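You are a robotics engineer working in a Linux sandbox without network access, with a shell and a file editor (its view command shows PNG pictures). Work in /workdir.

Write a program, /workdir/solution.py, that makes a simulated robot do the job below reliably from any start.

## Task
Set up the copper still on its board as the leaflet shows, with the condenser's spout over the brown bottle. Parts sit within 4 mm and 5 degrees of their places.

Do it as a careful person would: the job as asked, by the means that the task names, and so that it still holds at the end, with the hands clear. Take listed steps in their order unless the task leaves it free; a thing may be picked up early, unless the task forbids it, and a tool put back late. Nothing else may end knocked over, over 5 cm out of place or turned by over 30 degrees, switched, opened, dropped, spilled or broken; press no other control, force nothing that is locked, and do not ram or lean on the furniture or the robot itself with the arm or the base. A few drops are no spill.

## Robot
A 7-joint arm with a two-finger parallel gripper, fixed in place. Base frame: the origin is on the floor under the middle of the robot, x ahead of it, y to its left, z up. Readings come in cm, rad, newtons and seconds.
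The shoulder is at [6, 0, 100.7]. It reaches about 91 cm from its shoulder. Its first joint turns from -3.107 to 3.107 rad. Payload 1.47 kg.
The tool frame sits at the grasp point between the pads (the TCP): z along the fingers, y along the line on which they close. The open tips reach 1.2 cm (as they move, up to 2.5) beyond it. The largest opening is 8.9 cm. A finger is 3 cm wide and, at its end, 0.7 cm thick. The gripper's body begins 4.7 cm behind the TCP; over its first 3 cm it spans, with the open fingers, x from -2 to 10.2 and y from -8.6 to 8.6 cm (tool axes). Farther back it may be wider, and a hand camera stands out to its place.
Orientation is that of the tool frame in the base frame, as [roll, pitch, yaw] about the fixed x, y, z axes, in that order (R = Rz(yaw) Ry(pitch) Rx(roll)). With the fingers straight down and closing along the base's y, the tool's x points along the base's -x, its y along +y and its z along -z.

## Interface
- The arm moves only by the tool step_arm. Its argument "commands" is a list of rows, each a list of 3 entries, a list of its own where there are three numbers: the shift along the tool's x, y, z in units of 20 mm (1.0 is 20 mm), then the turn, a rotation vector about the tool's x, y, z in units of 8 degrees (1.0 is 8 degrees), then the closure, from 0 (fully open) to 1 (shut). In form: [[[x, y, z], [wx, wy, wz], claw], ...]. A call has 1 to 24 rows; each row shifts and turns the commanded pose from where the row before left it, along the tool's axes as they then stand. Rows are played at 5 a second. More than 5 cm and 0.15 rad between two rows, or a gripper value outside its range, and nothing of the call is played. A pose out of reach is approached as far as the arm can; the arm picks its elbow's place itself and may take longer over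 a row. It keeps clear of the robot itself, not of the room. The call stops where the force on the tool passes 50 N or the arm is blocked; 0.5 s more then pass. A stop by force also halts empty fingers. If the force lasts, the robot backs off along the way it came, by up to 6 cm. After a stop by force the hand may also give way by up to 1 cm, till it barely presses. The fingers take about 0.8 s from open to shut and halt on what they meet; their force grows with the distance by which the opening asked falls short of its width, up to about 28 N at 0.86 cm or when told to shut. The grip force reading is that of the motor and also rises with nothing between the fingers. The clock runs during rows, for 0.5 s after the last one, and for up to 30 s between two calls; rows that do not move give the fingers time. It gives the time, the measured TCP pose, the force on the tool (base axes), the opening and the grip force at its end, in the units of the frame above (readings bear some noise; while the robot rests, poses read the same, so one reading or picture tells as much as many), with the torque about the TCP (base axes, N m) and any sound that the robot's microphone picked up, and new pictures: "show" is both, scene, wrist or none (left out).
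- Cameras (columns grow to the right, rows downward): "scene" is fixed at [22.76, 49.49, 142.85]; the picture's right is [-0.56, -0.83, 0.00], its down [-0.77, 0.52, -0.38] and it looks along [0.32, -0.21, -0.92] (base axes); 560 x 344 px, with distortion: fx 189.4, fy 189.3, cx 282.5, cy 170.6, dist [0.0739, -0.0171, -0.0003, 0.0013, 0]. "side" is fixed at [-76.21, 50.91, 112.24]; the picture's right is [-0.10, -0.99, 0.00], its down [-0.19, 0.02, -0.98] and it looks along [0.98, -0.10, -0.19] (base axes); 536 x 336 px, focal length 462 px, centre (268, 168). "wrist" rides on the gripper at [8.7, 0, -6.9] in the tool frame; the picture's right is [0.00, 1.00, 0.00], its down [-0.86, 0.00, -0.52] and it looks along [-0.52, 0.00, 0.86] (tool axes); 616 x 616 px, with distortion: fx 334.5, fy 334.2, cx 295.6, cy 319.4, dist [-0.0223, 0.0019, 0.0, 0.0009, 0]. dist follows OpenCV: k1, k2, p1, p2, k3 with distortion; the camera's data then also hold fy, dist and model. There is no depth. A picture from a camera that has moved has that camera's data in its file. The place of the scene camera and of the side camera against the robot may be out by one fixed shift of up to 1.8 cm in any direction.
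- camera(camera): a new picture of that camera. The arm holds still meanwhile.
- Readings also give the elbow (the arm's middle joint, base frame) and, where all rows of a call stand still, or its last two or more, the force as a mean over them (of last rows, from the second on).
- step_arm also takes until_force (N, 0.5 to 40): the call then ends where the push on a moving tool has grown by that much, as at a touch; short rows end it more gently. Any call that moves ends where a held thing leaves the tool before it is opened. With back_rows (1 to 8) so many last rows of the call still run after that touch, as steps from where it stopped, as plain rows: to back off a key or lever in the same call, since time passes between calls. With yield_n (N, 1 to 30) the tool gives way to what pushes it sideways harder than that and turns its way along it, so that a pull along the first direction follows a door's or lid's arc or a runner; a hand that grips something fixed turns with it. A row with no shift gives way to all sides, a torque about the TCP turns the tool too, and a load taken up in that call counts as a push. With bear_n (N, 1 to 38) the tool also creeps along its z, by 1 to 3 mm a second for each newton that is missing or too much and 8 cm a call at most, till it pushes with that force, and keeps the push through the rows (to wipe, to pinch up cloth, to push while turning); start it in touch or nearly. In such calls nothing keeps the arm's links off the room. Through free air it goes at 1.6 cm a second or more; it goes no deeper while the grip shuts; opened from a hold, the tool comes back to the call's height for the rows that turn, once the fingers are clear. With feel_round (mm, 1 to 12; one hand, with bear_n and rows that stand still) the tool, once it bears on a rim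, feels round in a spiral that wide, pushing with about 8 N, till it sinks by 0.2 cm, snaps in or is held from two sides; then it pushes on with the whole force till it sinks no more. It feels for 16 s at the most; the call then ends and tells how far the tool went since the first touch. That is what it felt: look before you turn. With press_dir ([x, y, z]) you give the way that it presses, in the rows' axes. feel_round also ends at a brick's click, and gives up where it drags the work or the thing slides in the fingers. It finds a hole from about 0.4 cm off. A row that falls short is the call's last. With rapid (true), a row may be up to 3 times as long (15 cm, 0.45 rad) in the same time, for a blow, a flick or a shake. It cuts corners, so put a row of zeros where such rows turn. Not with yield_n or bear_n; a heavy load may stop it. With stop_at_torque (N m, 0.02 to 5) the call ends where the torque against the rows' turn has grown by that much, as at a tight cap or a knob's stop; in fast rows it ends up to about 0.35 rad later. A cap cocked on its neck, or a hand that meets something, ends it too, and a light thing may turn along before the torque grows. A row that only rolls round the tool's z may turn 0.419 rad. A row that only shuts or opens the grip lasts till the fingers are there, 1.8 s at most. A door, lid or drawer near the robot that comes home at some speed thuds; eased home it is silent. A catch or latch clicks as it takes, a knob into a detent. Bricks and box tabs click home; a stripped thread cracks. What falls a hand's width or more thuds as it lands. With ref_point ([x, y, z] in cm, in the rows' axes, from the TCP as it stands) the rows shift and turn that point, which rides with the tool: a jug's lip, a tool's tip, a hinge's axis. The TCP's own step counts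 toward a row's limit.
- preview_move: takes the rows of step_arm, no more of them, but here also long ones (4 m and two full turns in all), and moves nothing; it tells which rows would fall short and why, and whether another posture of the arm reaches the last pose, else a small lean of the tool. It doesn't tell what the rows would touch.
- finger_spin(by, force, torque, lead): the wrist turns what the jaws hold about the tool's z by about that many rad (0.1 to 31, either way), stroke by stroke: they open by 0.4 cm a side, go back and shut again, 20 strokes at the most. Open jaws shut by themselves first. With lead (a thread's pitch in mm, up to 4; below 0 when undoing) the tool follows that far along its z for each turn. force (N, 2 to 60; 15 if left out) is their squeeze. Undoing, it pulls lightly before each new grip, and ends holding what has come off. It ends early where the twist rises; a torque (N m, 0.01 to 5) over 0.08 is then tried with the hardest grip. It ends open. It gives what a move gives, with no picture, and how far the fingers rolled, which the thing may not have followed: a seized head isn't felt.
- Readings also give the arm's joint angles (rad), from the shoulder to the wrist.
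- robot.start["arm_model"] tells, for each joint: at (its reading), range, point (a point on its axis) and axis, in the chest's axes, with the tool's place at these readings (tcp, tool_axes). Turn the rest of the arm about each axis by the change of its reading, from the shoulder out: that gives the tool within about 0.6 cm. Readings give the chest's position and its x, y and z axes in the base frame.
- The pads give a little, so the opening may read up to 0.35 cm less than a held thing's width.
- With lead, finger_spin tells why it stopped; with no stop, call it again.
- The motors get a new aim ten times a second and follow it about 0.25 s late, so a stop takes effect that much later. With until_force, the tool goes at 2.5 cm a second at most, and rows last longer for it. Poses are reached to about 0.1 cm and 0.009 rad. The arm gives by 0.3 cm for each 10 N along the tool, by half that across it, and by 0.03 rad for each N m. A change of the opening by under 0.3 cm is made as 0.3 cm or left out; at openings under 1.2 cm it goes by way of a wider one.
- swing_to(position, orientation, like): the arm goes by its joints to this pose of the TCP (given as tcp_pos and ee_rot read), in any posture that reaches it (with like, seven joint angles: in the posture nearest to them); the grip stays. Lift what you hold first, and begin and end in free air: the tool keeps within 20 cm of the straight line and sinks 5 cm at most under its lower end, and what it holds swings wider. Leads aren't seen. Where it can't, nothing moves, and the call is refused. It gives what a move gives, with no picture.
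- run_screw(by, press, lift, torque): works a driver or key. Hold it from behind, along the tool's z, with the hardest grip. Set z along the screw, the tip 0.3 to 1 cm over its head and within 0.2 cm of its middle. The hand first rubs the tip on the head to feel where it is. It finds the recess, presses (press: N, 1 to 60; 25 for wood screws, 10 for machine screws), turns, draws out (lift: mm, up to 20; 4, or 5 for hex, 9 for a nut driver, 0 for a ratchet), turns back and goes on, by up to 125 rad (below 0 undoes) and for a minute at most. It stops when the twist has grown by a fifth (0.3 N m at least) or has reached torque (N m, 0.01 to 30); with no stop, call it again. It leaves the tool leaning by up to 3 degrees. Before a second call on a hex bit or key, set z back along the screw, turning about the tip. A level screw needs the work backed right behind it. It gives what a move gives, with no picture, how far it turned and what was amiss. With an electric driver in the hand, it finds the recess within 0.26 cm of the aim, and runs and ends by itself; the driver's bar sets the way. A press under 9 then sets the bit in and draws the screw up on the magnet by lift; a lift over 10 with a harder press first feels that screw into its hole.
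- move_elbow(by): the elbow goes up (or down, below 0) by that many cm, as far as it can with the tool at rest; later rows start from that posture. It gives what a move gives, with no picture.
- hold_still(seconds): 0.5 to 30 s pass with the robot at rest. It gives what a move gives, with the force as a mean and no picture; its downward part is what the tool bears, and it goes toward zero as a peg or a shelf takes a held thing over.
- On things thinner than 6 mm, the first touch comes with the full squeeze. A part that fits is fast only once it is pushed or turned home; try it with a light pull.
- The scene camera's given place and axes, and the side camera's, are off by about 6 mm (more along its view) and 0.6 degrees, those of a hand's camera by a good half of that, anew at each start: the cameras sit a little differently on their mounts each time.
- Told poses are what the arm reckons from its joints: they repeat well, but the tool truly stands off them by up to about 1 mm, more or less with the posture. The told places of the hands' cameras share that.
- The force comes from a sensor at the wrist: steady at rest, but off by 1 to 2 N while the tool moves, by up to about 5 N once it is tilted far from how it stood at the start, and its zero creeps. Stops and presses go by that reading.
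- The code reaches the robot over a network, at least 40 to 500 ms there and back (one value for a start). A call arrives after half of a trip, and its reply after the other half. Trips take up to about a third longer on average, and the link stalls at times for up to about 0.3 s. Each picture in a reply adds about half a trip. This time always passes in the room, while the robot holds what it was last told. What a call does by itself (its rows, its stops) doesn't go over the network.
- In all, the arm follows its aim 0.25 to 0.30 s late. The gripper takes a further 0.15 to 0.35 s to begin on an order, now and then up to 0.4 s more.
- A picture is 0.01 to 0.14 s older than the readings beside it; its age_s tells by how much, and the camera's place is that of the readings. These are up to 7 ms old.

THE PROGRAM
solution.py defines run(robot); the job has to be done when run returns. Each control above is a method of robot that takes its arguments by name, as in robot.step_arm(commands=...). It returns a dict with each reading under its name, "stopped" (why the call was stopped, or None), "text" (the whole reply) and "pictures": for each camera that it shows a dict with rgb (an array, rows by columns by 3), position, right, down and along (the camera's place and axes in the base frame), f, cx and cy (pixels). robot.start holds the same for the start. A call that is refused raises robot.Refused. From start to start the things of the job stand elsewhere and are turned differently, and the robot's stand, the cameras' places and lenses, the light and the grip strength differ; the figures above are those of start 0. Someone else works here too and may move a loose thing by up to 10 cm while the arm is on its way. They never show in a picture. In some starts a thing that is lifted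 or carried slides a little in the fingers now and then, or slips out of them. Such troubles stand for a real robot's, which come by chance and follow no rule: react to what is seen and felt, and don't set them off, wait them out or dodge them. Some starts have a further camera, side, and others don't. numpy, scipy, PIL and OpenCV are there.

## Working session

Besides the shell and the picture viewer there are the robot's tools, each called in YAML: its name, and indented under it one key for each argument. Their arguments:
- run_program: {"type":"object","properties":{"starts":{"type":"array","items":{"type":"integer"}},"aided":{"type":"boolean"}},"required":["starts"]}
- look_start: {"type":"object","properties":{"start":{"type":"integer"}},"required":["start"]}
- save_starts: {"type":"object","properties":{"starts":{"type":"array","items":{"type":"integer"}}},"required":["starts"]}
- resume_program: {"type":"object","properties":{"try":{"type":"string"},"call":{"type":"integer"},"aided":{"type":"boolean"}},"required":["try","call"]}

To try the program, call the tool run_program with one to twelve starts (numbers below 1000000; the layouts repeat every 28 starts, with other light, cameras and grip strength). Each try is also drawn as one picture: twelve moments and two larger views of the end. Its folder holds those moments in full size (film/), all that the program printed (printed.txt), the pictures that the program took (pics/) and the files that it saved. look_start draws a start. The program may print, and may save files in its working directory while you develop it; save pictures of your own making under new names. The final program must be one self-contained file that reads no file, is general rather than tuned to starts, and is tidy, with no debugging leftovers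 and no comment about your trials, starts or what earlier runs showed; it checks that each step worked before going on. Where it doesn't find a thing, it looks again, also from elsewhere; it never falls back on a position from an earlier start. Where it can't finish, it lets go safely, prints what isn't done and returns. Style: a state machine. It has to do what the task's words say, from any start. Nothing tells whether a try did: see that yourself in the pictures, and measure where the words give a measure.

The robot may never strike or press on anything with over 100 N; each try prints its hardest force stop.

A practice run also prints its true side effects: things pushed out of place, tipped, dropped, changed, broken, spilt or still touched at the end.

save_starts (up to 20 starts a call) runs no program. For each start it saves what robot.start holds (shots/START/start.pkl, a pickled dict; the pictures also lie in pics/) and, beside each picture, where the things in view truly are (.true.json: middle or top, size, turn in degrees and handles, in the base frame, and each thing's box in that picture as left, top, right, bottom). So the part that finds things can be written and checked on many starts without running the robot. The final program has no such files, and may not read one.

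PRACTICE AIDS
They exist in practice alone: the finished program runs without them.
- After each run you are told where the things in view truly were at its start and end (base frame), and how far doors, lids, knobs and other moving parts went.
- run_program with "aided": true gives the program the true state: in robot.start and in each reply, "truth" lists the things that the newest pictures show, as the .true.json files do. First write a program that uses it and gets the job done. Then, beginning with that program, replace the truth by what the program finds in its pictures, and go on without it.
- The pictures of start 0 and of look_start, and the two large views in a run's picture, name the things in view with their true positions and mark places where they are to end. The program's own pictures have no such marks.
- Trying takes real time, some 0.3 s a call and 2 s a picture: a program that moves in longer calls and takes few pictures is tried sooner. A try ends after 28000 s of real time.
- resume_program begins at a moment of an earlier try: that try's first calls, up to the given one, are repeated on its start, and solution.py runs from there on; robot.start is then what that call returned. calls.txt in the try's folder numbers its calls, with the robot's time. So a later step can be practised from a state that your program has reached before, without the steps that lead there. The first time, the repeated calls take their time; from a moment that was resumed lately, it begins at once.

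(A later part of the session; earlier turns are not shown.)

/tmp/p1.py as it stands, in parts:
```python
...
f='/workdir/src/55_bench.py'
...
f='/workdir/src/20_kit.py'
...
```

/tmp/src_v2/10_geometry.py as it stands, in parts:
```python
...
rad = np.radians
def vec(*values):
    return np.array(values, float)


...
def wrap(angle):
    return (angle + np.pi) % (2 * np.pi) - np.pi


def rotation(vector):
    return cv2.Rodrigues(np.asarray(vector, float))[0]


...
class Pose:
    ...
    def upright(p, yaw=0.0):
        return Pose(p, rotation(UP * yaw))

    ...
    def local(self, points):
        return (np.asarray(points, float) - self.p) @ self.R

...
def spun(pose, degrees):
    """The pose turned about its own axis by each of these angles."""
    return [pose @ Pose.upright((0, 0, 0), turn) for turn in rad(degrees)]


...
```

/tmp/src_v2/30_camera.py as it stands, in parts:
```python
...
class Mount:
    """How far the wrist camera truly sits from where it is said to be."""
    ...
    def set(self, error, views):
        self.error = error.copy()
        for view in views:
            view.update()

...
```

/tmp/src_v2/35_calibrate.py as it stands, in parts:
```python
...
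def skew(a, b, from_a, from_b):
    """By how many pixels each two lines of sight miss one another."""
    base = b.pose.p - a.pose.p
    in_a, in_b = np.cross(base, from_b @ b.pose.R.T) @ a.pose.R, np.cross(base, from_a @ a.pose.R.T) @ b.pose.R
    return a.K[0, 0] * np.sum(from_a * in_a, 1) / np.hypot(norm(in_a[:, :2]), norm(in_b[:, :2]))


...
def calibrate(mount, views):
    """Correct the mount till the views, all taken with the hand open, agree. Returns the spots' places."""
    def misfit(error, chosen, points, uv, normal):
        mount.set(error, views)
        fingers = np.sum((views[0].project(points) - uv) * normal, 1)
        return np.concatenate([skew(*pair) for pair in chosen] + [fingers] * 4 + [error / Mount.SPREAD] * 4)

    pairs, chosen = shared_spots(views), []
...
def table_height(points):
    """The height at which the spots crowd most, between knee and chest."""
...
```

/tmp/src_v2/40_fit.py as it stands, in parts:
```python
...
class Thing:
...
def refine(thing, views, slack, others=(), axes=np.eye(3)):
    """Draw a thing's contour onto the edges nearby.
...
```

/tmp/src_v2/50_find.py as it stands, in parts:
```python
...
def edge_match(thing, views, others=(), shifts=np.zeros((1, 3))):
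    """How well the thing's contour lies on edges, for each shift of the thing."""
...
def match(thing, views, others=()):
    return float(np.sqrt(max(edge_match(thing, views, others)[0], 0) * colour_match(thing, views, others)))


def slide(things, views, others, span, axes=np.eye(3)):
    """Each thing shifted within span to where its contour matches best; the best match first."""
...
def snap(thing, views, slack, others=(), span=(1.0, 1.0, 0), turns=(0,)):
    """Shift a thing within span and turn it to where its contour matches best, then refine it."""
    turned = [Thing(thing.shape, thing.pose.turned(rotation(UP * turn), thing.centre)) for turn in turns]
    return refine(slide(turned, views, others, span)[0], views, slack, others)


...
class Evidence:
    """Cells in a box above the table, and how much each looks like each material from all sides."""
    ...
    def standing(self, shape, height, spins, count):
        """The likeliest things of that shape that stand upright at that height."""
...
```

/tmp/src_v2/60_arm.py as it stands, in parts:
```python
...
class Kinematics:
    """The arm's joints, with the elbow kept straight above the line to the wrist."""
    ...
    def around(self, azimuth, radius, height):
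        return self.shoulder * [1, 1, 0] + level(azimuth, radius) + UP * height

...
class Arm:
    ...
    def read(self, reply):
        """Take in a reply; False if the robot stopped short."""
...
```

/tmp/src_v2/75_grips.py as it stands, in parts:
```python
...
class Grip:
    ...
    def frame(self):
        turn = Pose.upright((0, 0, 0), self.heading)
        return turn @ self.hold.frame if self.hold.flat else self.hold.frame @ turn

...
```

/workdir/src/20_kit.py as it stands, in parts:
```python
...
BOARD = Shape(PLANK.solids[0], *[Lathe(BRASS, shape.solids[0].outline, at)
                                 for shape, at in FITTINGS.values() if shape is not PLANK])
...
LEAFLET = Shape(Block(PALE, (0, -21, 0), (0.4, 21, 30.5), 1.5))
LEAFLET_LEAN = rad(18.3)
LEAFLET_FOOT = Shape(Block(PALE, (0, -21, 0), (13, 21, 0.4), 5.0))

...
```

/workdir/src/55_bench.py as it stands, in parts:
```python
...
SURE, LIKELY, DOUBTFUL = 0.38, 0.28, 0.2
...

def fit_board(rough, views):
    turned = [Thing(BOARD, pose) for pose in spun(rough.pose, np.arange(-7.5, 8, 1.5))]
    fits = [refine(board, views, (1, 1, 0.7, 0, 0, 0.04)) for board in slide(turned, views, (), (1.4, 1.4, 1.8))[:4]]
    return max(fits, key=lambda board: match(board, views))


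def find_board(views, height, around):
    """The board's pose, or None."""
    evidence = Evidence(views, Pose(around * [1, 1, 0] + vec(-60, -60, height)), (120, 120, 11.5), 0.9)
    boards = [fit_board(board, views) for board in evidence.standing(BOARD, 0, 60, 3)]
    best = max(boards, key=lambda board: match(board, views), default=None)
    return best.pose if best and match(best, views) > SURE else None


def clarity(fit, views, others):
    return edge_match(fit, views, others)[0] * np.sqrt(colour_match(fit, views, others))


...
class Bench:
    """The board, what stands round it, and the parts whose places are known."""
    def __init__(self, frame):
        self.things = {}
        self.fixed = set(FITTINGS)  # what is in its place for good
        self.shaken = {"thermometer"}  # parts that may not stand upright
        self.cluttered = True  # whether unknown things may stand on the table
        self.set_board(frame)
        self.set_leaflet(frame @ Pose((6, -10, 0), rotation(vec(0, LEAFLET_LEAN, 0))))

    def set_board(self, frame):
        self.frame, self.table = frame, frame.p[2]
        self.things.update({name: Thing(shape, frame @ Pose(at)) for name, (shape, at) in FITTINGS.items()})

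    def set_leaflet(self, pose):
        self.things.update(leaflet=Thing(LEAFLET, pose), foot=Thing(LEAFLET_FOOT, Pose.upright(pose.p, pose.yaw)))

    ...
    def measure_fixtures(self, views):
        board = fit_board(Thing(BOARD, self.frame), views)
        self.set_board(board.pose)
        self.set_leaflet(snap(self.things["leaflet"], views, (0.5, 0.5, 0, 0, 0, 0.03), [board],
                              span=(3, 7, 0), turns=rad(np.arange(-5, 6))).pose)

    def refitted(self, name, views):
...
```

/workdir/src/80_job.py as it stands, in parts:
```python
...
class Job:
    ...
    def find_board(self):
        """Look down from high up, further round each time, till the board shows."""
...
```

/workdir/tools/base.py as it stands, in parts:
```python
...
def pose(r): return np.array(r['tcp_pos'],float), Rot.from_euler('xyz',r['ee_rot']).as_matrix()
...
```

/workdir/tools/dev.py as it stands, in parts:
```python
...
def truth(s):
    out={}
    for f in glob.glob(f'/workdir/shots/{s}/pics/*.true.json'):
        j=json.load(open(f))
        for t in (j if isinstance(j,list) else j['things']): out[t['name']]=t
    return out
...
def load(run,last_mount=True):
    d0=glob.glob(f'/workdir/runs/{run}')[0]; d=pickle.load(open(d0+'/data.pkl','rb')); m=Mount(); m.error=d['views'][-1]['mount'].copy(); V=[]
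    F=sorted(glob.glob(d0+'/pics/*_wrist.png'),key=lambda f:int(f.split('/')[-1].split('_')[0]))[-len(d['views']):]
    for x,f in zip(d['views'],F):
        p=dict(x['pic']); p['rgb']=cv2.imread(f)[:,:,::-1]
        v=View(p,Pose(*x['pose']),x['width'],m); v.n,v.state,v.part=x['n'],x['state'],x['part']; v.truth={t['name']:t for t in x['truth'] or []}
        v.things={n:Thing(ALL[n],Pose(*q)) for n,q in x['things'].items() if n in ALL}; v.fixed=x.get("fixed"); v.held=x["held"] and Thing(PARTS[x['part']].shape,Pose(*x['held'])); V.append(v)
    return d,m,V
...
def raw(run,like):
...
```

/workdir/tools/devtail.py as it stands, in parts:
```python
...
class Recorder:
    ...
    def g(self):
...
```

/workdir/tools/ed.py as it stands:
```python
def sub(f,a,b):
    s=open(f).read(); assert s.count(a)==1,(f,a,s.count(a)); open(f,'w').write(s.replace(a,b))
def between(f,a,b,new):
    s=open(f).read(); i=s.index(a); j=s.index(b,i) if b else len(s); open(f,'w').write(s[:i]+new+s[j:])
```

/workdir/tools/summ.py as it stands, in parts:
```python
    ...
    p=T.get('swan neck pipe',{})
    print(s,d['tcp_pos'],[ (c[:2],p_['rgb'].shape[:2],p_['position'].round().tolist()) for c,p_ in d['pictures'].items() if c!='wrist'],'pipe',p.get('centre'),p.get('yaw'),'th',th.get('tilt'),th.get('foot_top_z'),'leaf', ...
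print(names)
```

```bash
cd /workdir; cp -r src /tmp/src_v3; cat > /tmp/p3.py <<'E'
exec(open('/workdir/tools/ed.py').read())
sub('/workdir/src/35_calibrate.py','''        return np.concatenate([skew(*pair) for pair in chosen] + [fingers] * 4 + [error / Mount.SPREAD] * 4)
''','''        doubt = np.tile(0.1 * error / Mount.SPREAD, 400)  # in small shares, which the robust loss doesn't soften
        return np.concatenate([skew(*pair) for pair in chosen] + [fingers] * 4 + [doubt])
''')
E
python /tmp/p3.py; cat > /tmp/e11.py <<'E'
exec(open('/workdir/tools/dev.py').read())
from multiprocessing import Pool
def one(run):
    if run=='raw': d,m,V=raw('038_start1114','039_start1114'); n,k=3,10
    else:
        d,m,V=load(run); n=sum(v.state=='find_board' for v in V); k=[i for i,v in enumerate(V) if v.state not in('find_board','survey')][0]; k=min(k,n+7)
    V=V[:k]; m.set(np.zeros(6),V); kin=Kinematics(d['start']); old=Pose(*d['things']['plank'])
    h=table_height(calibrate(m,V[:n])); f=find_board(V[:n],h,kin.around(rad(25),45,0))
    if not f: return '%s no board h %.1f'%(run,h)
    h2=table_height(calibrate(m,V)); b=fit_board(Thing(BOARD,f),V).pose; t=time.time(); g=find_board(V,h2,f.p); t=time.time()-t
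    return '%s n%d h %.1f %.1f first %s then %s z %+.2f (was %+.2f) fresh %s %.0fs'%(run,n,h,h2,old.local(f.p),old.local(b.p)[:2],b.p[2]-73,old.p[2]-73,g and g.p-b.p,t)
runs=['raw']+[os.path.basename(r) for r in sorted(glob.glob('/workdir/runs/03[17]_start*')) if os.path.exists(r+'/data.pkl')]
with Pool(2) as P:
    for r in P.imap(one,runs,1): print(r,flush=True)
E
time timeout 570 python /tmp/e11.py
```

```text
raw n3 h 73.4 73.2 first [-0.55  0.05  0.  ] then [ 0.01 -0.01] z -0.16 (was -0.15) fresh [-0.  0. -0.] 5s
031_start1013 n3 h 73.4 73.1 first [ 0.05 -0.04 -0.08] then [0. 0.] z -0.07 (was -0.07) fresh [-0.  0. -0.] 5s
031_start1014 no board h 77.4
031_start1015 n3 h 72.8 73.1 first [ 0.19 -0.01 -0.22] then [ 0.01 -0.  ] z -0.06 (was -0.07) fresh [-0.01 -0.01 -0.01] 6s
031_start1016 n3 h 73.4 73.2 first [ 0.09  0.05 -0.09] then [ 0. -0.] z -0.10 (was -0.10) fresh [ 0. -0. -0.] 6s
031_start1017 n3 h 73.1 73.1 first [-0.01  0.03  0.02] then [-0. -0.] z -0.09 (was -0.08) fresh [ 0. -0. -0.] 6s
031_start1018 n3 h 74.3 73.1 first [ 0.24  0.05 -0.18] then [ 0.02 -0.01] z -0.09 (was -0.07) fresh [ 0.01  0.   -0.  ] 6s
031_start1019 n3 h 72.9 73.3 first [ 0.05  0.07 -0.14] then [0. 0.] z -0.09 (was -0.10) fresh [-0. -0. -0.] 6s
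031_start1020 n3 h 72.8 73.1 first [ 0.12 -0.02 -0.19] then [0. 0.] z -0.06 (was -0.06) fresh [ 0. -0. -0.] 6s
031_start1021 n3 h 73.0 73.2 first [ 0.06 -0.07 -0.13] then [ 0.01 -0.  ] z -0.02 (was -0.02) fresh [-0.01  0.    0.01] 5s
031_start1022 n3 h 73.0 73.3 first [ 0.04  0.03 -0.08] then [-0.  0.] z +0.01 (was +0.01) fresh [ 0. -0.  0.] 6s
031_start1023 n3 h 73.4 73.2 first [-0.11 -0.01 -0.02] then [0. 0.] z -0.15 (was -0.15) fresh [ 0.  0. -0.] 6s
031_start1024 n3 h 73.8 73.3 first [-0.15  0.05  0.07] then [ 0. -0.] z -0.03 (was -0.03) fresh [ 0.  0. -0.] 6s
037_start1040 n3 h 73.1 73.0 first [ 0.11 -0.07 -0.18] then [ 0. -0.] z -0.15 (was -0.15) fresh [-0. -0.  0.] 6s
037_start1041 n3 h 73.0 73.1 first [ 0.09  0.05 -0.2 ] then [-0.  0.] z -0.03 (was -0.03) fresh [ 0.  0. -0.] 6s
037_start1042 n3 h 73.2 73.0 first [ 0.07 -0.04 -0.1 ] then [0. 0.] z -0.06 (was -0.06) fresh [-0.  0.  0.] 6s
037_start1043 n3 h 72.9 73.1 first [ 0.12  0.02 -0.11] then [0. 0.] z -0.02 (was -0.02) fresh [ 0.  0. -0.] 6s
037_start1044 n3 h 73.2 73.1 first [ 0.14 -0.06 -0.14] then [ 0. -0.] z -0.02 (was -0.02) fresh [-0. -0.  0.] 6s
037_start1045 n3 h 73.4 73.2 first [ 0.08 -0.08  0.07] then [ 0.01 -0.01] z -0.03 (was -0.06) fresh [-0.  0.  0.] 6s
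037_start1046 n3 h 75.5 73.0 first [-0.03 -0.02  0.04] then [0. 0.] z -0.06 (was -0.05) fresh [-0. -0.  0.] 6s
037_start1047 n3 h 72.8 73.2 first [0.11 0.08 0.05] then [0. 0.] z -0.10 (was -0.11) fresh [-0. -0. -0.] 6s
037_start1048 n3 h 73.2 73.3 first [ 0.2  -0.05 -0.23] then [0. 0.] z -0.04 (was -0.04) fresh [ 0. -0.  0.] 6s
037_start1049 n3 h 73.0 73.1 first [-0.    0.01 -0.18] then [-0. -0.] z -0.03 (was -0.03) fresh [0. 0. 0.] 6s
037_start1051 n3 h 73.4 73.2 first [-0.04  0.01 -0.03] then [0. 0.] z -0.15 (was -0.15) fresh [-0.  0.  0.] 6s
real	2m54.273s
user	5m30.471s
sys	0m7.184s
```

```bash
cd /workdir; cat > /tmp/e12.py <<'E'
exec(open('/workdir/tools/dev.py').read())
for run in ('031_start1014','037_start1046','031_start1018'):
    d,m,V=load(run); kin=Kinematics(d['start']); old=Pose(*d['things']['plank']); V=V[:3]; m.set(np.zeros(6),V)
    P=calibrate(m,V); print(run,len(P),table_height(P),np.histogram(P[:,2],np.arange(68,100,1.0))[0])
    for h in (69,71,73,75,76,77.4):
        f=find_board(V,h,kin.around(rad(25),45,0)); print('  ',h,f and old.local(f.p))
E
python /tmp/e12.py
```

```text
031_start1014 86 77.35566508015464 [ 1  0  0  0  4  2  2  2  3 10  3  2  0  2  3  3  3  3  3  5  2  2  4  1  4  1  1  4  1  0  0]
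   69 [ 0.55  0.11 -0.66]
   71 [ 0.35 -0.01 -0.22]
   73 [ 0.37 -0.01 -0.23]
   75 [ 0.36 -0.02 -0.19]
   76 [ 0.35 -0.02 -0.16]
   77.4 [-0.17 -0.43  1.06]
037_start1046 39 75.5387220239303 [0 0 0 0 1 4 6 6 3 1 1 1 1 0 1 3 1 1 0 0 1 0 0 1 0 2 0 0 0 1 0]
   69 [ 0.02  0.36 -0.7 ]
   71 [-0.03 -0.    0.01]
   73 [-0.03 -0.    0.01]
   75 [-0.03 -0.01  0.01]
   76 [-0.03 -0.03  0.05]
   77.4 [-0.2  -0.68  1.12]
031_start1018 36 74.28654891987313 [0 0 1 1 2 2 6 4 5 4 1 0 0 1 2 3 0 0 0 0 0 0 0 0 0 0 0 1 0 0 0]
   69 [ 0.25  0.14 -0.35]
   71 [ 0.24  0.05 -0.18]
   73 [ 0.24  0.05 -0.18]
   75 [ 0.24  0.04 -0.18]
   76 [0.24 0.01 0.08]
   77.4 [ 0.17 -0.26  1.31]
```

```bash
cd /workdir; cat > /tmp/p4.py <<'E'
exec(open('/workdir/tools/ed.py').read())
f='/workdir/src/55_bench.py'
between(f,'def fit_board(','def clarity(','''def fit_board(rough, views):
    turned = [Thing(BOARD, pose) for pose in spun(rough.pose, np.arange(-7.5, 8, 1.5))]
    fits = [refine(board, views, (1, 1, 0.7, 0, 0, 0.04)) for board in slide(turned, views, (), (1.4, 1.4, 1.8))[:4]]
    return max(fits, key=lambda board: match(board, views))


def find_board(views, height, around):
    """The board's pose, or None. It stands at about that height or, if things on the table misled, lower."""
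    evidence = Evidence(views, Pose(around * [1, 1, 0] + vec(-60, -60, height - 4.5)), (120, 120, 16), 0.9)
    boards = [fit_board(board, views) for rise in (0, 4.5) for board in evidence.standing(BOARD, rise, 60, 3)]
    best = max(boards, key=lambda board: match(board, views), default=None)
    return fit_board(best, views).pose if best and match(best, views) > SURE else None


''')
sub(f,'''        board = fit_board(Thing(BOARD, self.frame), views)
        self.set_board(board.pose)
        self.set_leaflet(snap(self.things["leaflet"], views, (0.5, 0.5, 0, 0, 0, 0.03), [board],
                              span=(3, 7, 0), turns=rad(np.arange(-5, 6))).pose)
''','''        """Find the board anew, and the leaflet behind it."""
        self.set_board(find_board(views, self.table, self.frame.p) or self.frame)
        self.set_leaflet(snap(Thing(LEAFLET, self.frame @ LEAFLET_PLACE), views, (0.5, 0.5, 0, 0, 0, 0.03),
                              [Thing(BOARD, self.frame)], span=(3, 7, 0), turns=rad(np.arange(-5, 6))).pose)
''')
sub(f,'self.set_leaflet(frame @ Pose((6, -10, 0), rotation(vec(0, LEAFLET_LEAN, 0))))','self.set_leaflet(frame @ LEAFLET_PLACE)')
sub('/workdir/src/20_kit.py','LEAFLET_LEAN = rad(18.3)\n','LEAFLET_PLACE = Pose((6, -10, 0), rotation(vec(0, rad(18.3), 0)))  # roughly, in the board\'s frame\n')
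E
python /tmp/p4.py; grep -n LEAFLET_LEAN src/*.py; sed -i 's/LEAFLET_LEAN/rad(18.3)/' tools/t_fallen.py; cat > /tmp/e13.py <<'E'
exec(open('/workdir/tools/dev.py').read())
from multiprocessing import Pool
def one(run):
    rng=np.random.default_rng(len(run)+int(run[-2:],36))
    if run=='raw': d,m,V=raw('038_start1114','039_start1114'); n,k=3,10
    else:
        d,m,V=load(run); n=sum(v.state=='find_board' for v in V); k=[i for i,v in enumerate(V) if v.state not in('find_board','survey')][0]; k=min(k,n+7)
    V=V[:k]; m.set(np.zeros(6),V); kin=Kinematics(d['start']); old=Pose(*d['things']['plank']); t=time.time()
    h=table_height(calibrate(m,V[:n])); f=find_board(V[:n],h,kin.around(rad(25),45,0)); t1=time.time()-t
    if not f: return '%s no board h %.1f'%(run,h)
    b=Bench(f@Pose.upright(rng.uniform(-2.5,2.5,3),rng.uniform(-.05,.05))); t=time.time(); calibrate(m,V); b.measure_fixtures(V); t=time.time()-t
    return '%s h %.1f first %s then %s leaflet %s %.0fs %.0fs'%(run,h,old.local(f.p),old.local(b.frame.p),old.R.T@(b.things['leaflet'].pose.p-d['things']['leaflet'][0]),t1,t)
runs=['raw']+[os.path.basename(r) for r in sorted(glob.glob('/workdir/runs/03[17]_start*')) if os.path.exists(r+'/data.pkl')]
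with Pool(2) as P:
    for r in P.imap(one,runs,1): print(r,flush=True)
E
time timeout 570 python /tmp/e13.py
```

```text
raw h 73.4 first [-0.52  0.02 -0.04] then [ 0.   -0.01 -0.01] leaflet [-0.1  -0.04 -0.94] 5s 15s
031_start1013 h 73.4 first [ 0.06 -0.04 -0.09] then [0. 0. 0.] leaflet [-0.3   0.05  0.04] 5s 15s
031_start1014 h 77.4 first [ 0.37 -0.01 -0.22] then [0. 0. 0.] leaflet [-0.77  0.24 -0.78] 5s 15s
031_start1015 h 72.8 first [ 0.19 -0.01 -0.22] then [-0.01 -0.    0.  ] leaflet [-0.07  0.02  0.19] 5s 15s
031_start1016 h 73.4 first [ 0.09  0.05 -0.08] then [ 0. -0. -0.] leaflet [ 0.27 -0.03  0.07] 5s 16s
031_start1017 h 73.1 first [-0.01  0.03  0.02] then [-0. -0. -0.] leaflet [-0.01 -0.    0.  ] 5s 15s
031_start1018 h 74.3 first [ 0.24  0.05 -0.19] then [ 0.02 -0.01 -0.02] leaflet [-0.05  0.03  0.16] 5s 15s
031_start1019 h 72.9 first [ 0.05  0.07 -0.14] then [-0.  0.  0.] leaflet [-0.05  0.03  0.14] 5s 15s
031_start1020 h 72.8 first [ 0.11 -0.02 -0.18] then [ 0.  0. -0.] leaflet [-0.08 -0.    0.2 ] 5s 17s
031_start1021 h 73.0 first [ 0.05 -0.07 -0.19] then [ 0.   -0.   -0.01] leaflet [-0.03  0.01  0.11] 5s 15s
031_start1022 h 73.0 first [ 0.04  0.03 -0.08] then [-0. -0.  0.] leaflet [-0.37  0.09  0.11] 5s 16s
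031_start1023 h 73.4 first [-0.09 -0.01 -0.02] then [0. 0. 0.] leaflet [ 0.12  0.02 -0.03] 5s 16s
031_start1024 h 73.8 first [-0.15  0.05  0.07] then [ 0. -0. -0.] leaflet [ 0.38 -0.08 -0.06] 5s 16s
037_start1040 h 73.1 first [ 0.11 -0.07 -0.18] then [ 0. -0. -0.] leaflet [ 0.02 -0.03  0.15] 6s 16s
037_start1041 h 73.0 first [ 0.08  0.05 -0.19] then [-0.  0.  0.] leaflet [-0.05  0.01  0.23] 5s 15s
037_start1042 h 73.2 first [ 0.07 -0.04 -0.1 ] then [-0. -0.  0.] leaflet [0.07 0.06 0.09] 5s 16s
037_start1043 h 72.9 first [ 0.12  0.03 -0.11] then [ 0. -0.  0.] leaflet [-0.29  0.06  0.1 ] 5s 16s
037_start1044 h 73.2 first [ 0.12 -0.07 -0.13] then [-0. -0. -0.] leaflet [-0.01  0.    0.09] 5s 16s
037_start1045 h 73.4 first [ 0.09 -0.09  0.09] then [-0.   -0.01  0.01] leaflet [-0.25 -0.08  0.02] 5s 15s
037_start1046 h 75.5 first [-0.03 -0.01  0.01] then [-0.    0.   -0.01] leaflet [-0.    0.01 -0.03] 5s 15s
037_start1047 h 72.8 first [0.11 0.08 0.04] then [-0.  0.  0.] leaflet [-0.03 -0.01 -0.02] 5s 14s
037_start1048 h 73.2 first [ 0.2  -0.05 -0.23] then [0. 0. 0.] leaflet [-0.11  0.03  0.19] 5s 15s
037_start1049 h 73.0 first [-0.01  0.01 -0.17] then [-0.  0.  0.] leaflet [-0.01  0.01  0.16] 4s 13s
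037_start1051 h 73.4 first [-0.07  0.   -0.07] then [0. 0. 0.] leaflet [ 0.03 -0.01  0.03] 5s 13s
real	4m19.171s
user	8m20.723s
sys	0m9.820s
```

```bash
cd /workdir; cat > /tmp/e14.py <<'E'
exec(open('/workdir/tools/dev.py').read())
from multiprocessing import Pool
def one(run):
    d,m,V=load(run); n=sum(v.state=='find_board' for v in V); T=[v.truth['still leaflet'] for v in V if 'still leaflet' in v.truth]
    if not T: return run+' no truth',[]
    V=V[:n+7]; fr=Pose(*d['things']['plank']); board=Thing(BOARD,fr); c=np.array(T[0]['centre']); out=[]
    old=Thing(LEAFLET,Pose(*d['things']['leaflet']))
    a=snap(Thing(LEAFLET,fr@LEAFLET_PLACE),V,(0.5,0.5,0,0,0,0.03),[board],span=(3,7,0),turns=rad(np.arange(-5,6)))
    b=snap(a,V,(0.5,0.5,0,0,0,0.03),[board],span=(0.6,0.6,0),turns=rad(np.arange(-1,1.1,0.5)))
    for t in (old,a,b): out+=[*t.pose.local(c)[:2],np.degrees(wrap(t.pose.yaw-rad(T[0]['yaw']+90))),edge_match(t,V,[board])[0]]
    return run,out
runs=[os.path.basename(r) for r in sorted(glob.glob('/workdir/runs/03[17]_start*')) if os.path.exists(r+'/data.pkl')]
R=[]
with Pool(2) as P:
    for r,o in P.imap(one,runs,1):
        if o: R.append(o); print(r[-4:],np.array(o))
print(np.mean(R,0)); print(np.std(R,0))
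E
time timeout 570 python /tmp/e14.py
```

```text
1013 [ 1.76 -0.03  1.68  0.27  2.06  0.02  0.83  0.24  1.59  0.11  0.65  0.33]
1014 [ 2.14 -0.09 -0.14  0.35  2.74 -0.28 -0.43  0.24  2.63 -0.38  0.04  0.22]
1015 [ 1.84  0.15 -0.05  0.32  1.97  0.1   0.16  0.35  1.95  0.11  0.13  0.33]
1016 [ 1.97 -0.02 -0.02  0.33  1.73 -0.03  0.25  0.31  1.75 -0.03  0.25  0.32]
1017 [ 2.05 -0.02 -0.28  0.32  2.07 -0.02 -0.24  0.31  1.91  0.02 -0.55  0.31]
1018 [ 1.85  0.04  0.19  0.33  1.97  0.04 -0.1   0.33  1.99  0.04 -0.01  0.33]
1019 [ 1.98  0.04 -0.02  0.27  2.07  0.02 -0.    0.27  1.77  0.17 -0.03  0.29]
1020 [ 1.93  0.09 -0.35  0.29  2.07  0.06 -0.1   0.29  1.78  0.09  0.09  0.29]
1021 [ 2.06 -0.09  0.4   0.33  2.13 -0.1   0.43  0.33  2.12 -0.1   0.38  0.33]
1022 [1.67 0.14 0.1  0.31 2.06 0.06 0.09 0.27 1.73 0.11 0.1  0.31]
1023 [ 2.21 -0.03  0.03  0.29  2.09 -0.   -0.32  0.32  1.9   0.01  0.03  0.31]
1024 [ 2.49  0.02 -0.91  0.18  2.11 -0.03  0.07  0.19  1.73 -0.01  0.24  0.32]
1040 [ 1.88  0.   -0.05  0.35  1.91  0.06 -0.22  0.33  1.92  0.06 -0.27  0.33]
1041 [2.1  0.32 0.75 0.23 2.21 0.32 0.65 0.25 1.78 0.34 0.5  0.34]
1042 [ 2.71 -0.22 -0.49  0.21  2.67 -0.35  0.    0.2   2.07 -0.14 -0.33  0.24]
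1043 [ 1.8   0.06  0.25  0.37  2.12  0.03 -0.06  0.34  1.82  0.02  0.64  0.35]
1044 [ 1.99 -0.17  0.14  0.33  2.03 -0.18  0.21  0.33  2.03 -0.18  0.21  0.33]
1045 [ 1.91 -0.05 -0.54  0.3   2.15 -0.07  0.06  0.27  1.81 -0.08 -0.02  0.28]
1046 [ 1.87  0.18  0.1   0.33  1.86  0.18  0.11  0.33  1.96  0.19 -0.33  0.35]
1047 [ 2.03  0.06 -0.09  0.28  2.05  0.06 -0.    0.26  1.73  0.2   0.05  0.28]
1048 [ 2.05  0.04 -0.02  0.33  2.22 -0.01  0.13  0.31  2.01  0.04  0.24  0.32]
1049 [1.91 0.01 0.15 0.33 1.97 0.01 0.07 0.33 1.96 0.01 0.05 0.33]
1051 [ 2.3  -0.02  0.05  0.26  2.29 -0.02  0.16  0.27  2.03  0.05  0.07  0.31]
[ 2.02  0.02  0.04  0.3   2.11 -0.01  0.08  0.29  1.91  0.03  0.09  0.31]
[0.23 0.11 0.48 0.05 0.22 0.13 0.28 0.04 0.2  0.14 0.29 0.03]
real	0m25.224s
user	0m46.523s
sys	0m2.163s
```

```bash
cd /workdir; ls; ls tools runs | head -80; wc -l src/*.py; cat tools/build.sh; grep -n "def measure_fixtures" -A70 src/55_bench.py
```

```text
__pycache__
pics
runs
shots
solution.py
src
start0
tools
view
runs:
002_start1
004_start1
005_start1
006_start1
007_start1
008_start0
008_start3
009_start11
009_start14
009_start17
009_start2
009_start20
009_start23
009_start25
009_start27
009_start5
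009_start8
010_start1
011_start1
012_start4
013_start4
014_start10
014_start11
014_start2
014_start5
014_start6
014_start7
014_start8
014_start9
015_start8
016_start1
016_start2
016_start27
016_start6
016_start8
016_start9
017_start0
017_start1
017_start2
017_start20
017_start3
017_start9
018_start1
018_start20
018_start3
020_start4
021_start10
021_start12
021_start13
021_start14
021_start5
021_start7
022_start14
023_start14
024_start10
024_start11
024_start15
024_start16
024_start17
024_start18
024_start6
024_start8
025_start18
026_start19
026_start21
026_start22
026_start23
026_start24
026_start25
026_start26
026_start27
027_start0
027_start1
027_start2
027_start20
027_start3
027_start9
028_start1
028_start3
   297 src/10_geometry.py
   170 src/20_kit.py
   177 src/30_camera.py
    85 src/35_calibrate.py
    92 src/40_fit.py
   153 src/50_find.py
   326 src/55_bench.py
   185 src/60_arm.py
   137 src/70_plan.py
   157 src/75_grips.py
   520 src/80_job.py
     4 src/90_run.py
  2303 total
#!/bin/sh
# build.sh [final]
cd /workdir
if [ "$1" = final ]; then cat src/*.py > solution.py; else
(cat src/[1-8]*.py; echo; echo 'STATES="find_board survey look_again identify choose approach reach grasp lift dropped carry align set_aside put_down seat release check inspect give_up withdraw report".split()'; echo "DROPS='$1'.split(); SEED=${2:-0}"; cat tools/devtail.py) > solution.py; fi
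python -m py_compile solution.py
218:    def measure_fixtures(self, views):
219-        """Find the board anew, and the leaflet behind it."""
220-        self.set_board(find_board(views, self.table, self.frame.p) or self.frame)
221-        self.set_leaflet(snap(Thing(LEAFLET, self.frame @ LEAFLET_PLACE), views, (0.5, 0.5, 0, 0, 0, 0.03),
222-                              [Thing(BOARD, self.frame)], span=(3, 7, 0), turns=rad(np.arange(-5, 6))).pose)
223-
224-    def refitted(self, name, views):
225-        """The known thing fitted to new views, or None if they don't show it near its place."""
226-        thing, others = self.things[name], self.others(name)
227-        slack = TUMBLED if not thing.upright else STANDING_KEYED if thing.shape.keyed else STANDING
228-        fit = snap(thing, views, slack, others, (0.5, 0.5, 0))
229-        if fit.shape is CUP:
230-            fit = refine(with_spout(spun(fit.pose, np.arange(-12, 13, 1.5)), views, others), views, slack, others)
231-        return fit.lifted_onto(self.table) if shown(fit, views, others) else None
232-
233-    def relocated(self, name, views):
234-        """As refitted, for views from several sides and a part that may have come to rest askew or on something."""
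235-        thing, others = self.things[name], self.others(name)
236-        turns = [np.zeros(3)] + [level(way, lean) for way in rad(np.arange(0, 360, 45)) for lean in rad([10, 20])]
237-        rough = [Thing(thing.shape, thing.pose.turned(rotation(thing.pose.R @ turn), thing.centre)) for turn in turns]
238-        fit, plain = settle(rough, views, others, self.table), self.refitted(name, views)
239-        if plain and support(fit, views, others) < 1.1 * support(plain, views, others):
240-            fit = plain
241-        if not shown(fit, views, others):
242-            return None
243-        return oriented(fit.pose, views, others) if fit.shape is CUP else fit
244-
245-    def gone(self, names, views):
246-        """Those of the things that one of the views should show, but that the views don't show."""
247-        def lacks(name):
248-            shares = [share_in_sight(self.things[name], view, self.others(name)) for view in views]
249-            showing = [view for view, share in zip(views, shares) if share > 0.3]
250-            return max(shares, default=0) > 0.7 and not self.refitted(name, showing)
251-
252-        return [name for name in names if name in self.things and lacks(name)]
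253-
254-    def standing_guesses(self, part, evidence, views):
255-        """Fits of an upright part where the evidence is best, and at its place."""
256-        known, shape = self.others(), CUP_BODY if part.shape is CUP else part.shape
257-        if shape is PIPE:
258-            fits = [snap(thing, views, STANDING_KEYED, self.hiding(thing), turns=rad([-3, 0, 3]))
259-                    for thing in evidence.standing(PIPE, -RACK.bounds.box[0, 2], 60, 3)]
260-        else:
261-            rough = evidence.standing(shape, 0, 1, 6)
262-            rough += [thing for thing in evidence.standing(shape, PLANK.height, 1, 6)
263-                      if self.things["plank"].distance(thing.pose.p, 1.0) < 0.3]
264-            fits = [snap(thing, views, STANDING, known) for thing in rough]
265-        if all(name in self.fixed for name in self.bases(part)):
266-            fits.append(snap(Thing(shape, self.place(part)), views, STANDING, known, span=(0.3, 0.3, 0)))
267-        return fits
268-
269-    def any_guesses(self, part, evidence, views):
270-        """Fits of a part that may also lie, lean or rest on something; one for each place."""
271-        others, found = self.others(), []
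272-        fits = [(1.0, settle(rough, views, others, self.table))
273-                for rough in evidence.tumbled(CUP_BODY if part.shape is CUP else part.shape, 3)]
274-        fits += [(1.1, fit) for fit in self.standing_guesses(part, evidence, views)]
275-        for _, fit in sorted(fits, key=lambda each: -each[0] * support(each[1], views, self.hiding(each[1]))):
276-            if all(norm(fit.centre - other.centre) > 2.5 for other in found):
277-                found.append(fit)
278-        return found
279-
280-    def hiding(self, guess):
281-        """What may hide a guess from view."""
282-        return self.others() + [Thing(RACK, guess.pose)] * (guess.shape is PIPE and "rack" not in self.things)
283-
284-    def evidence(self, views, near):
285-        """What the views show besides the known things, all over the table or near a point."""
286-        low, high = TABLE.bounds.box[:, :2] + [[0.5], [-0.5]]
287-        if near is not None:
288-            middle = np.clip(self.frame.local(near)[:2], low, high)
```

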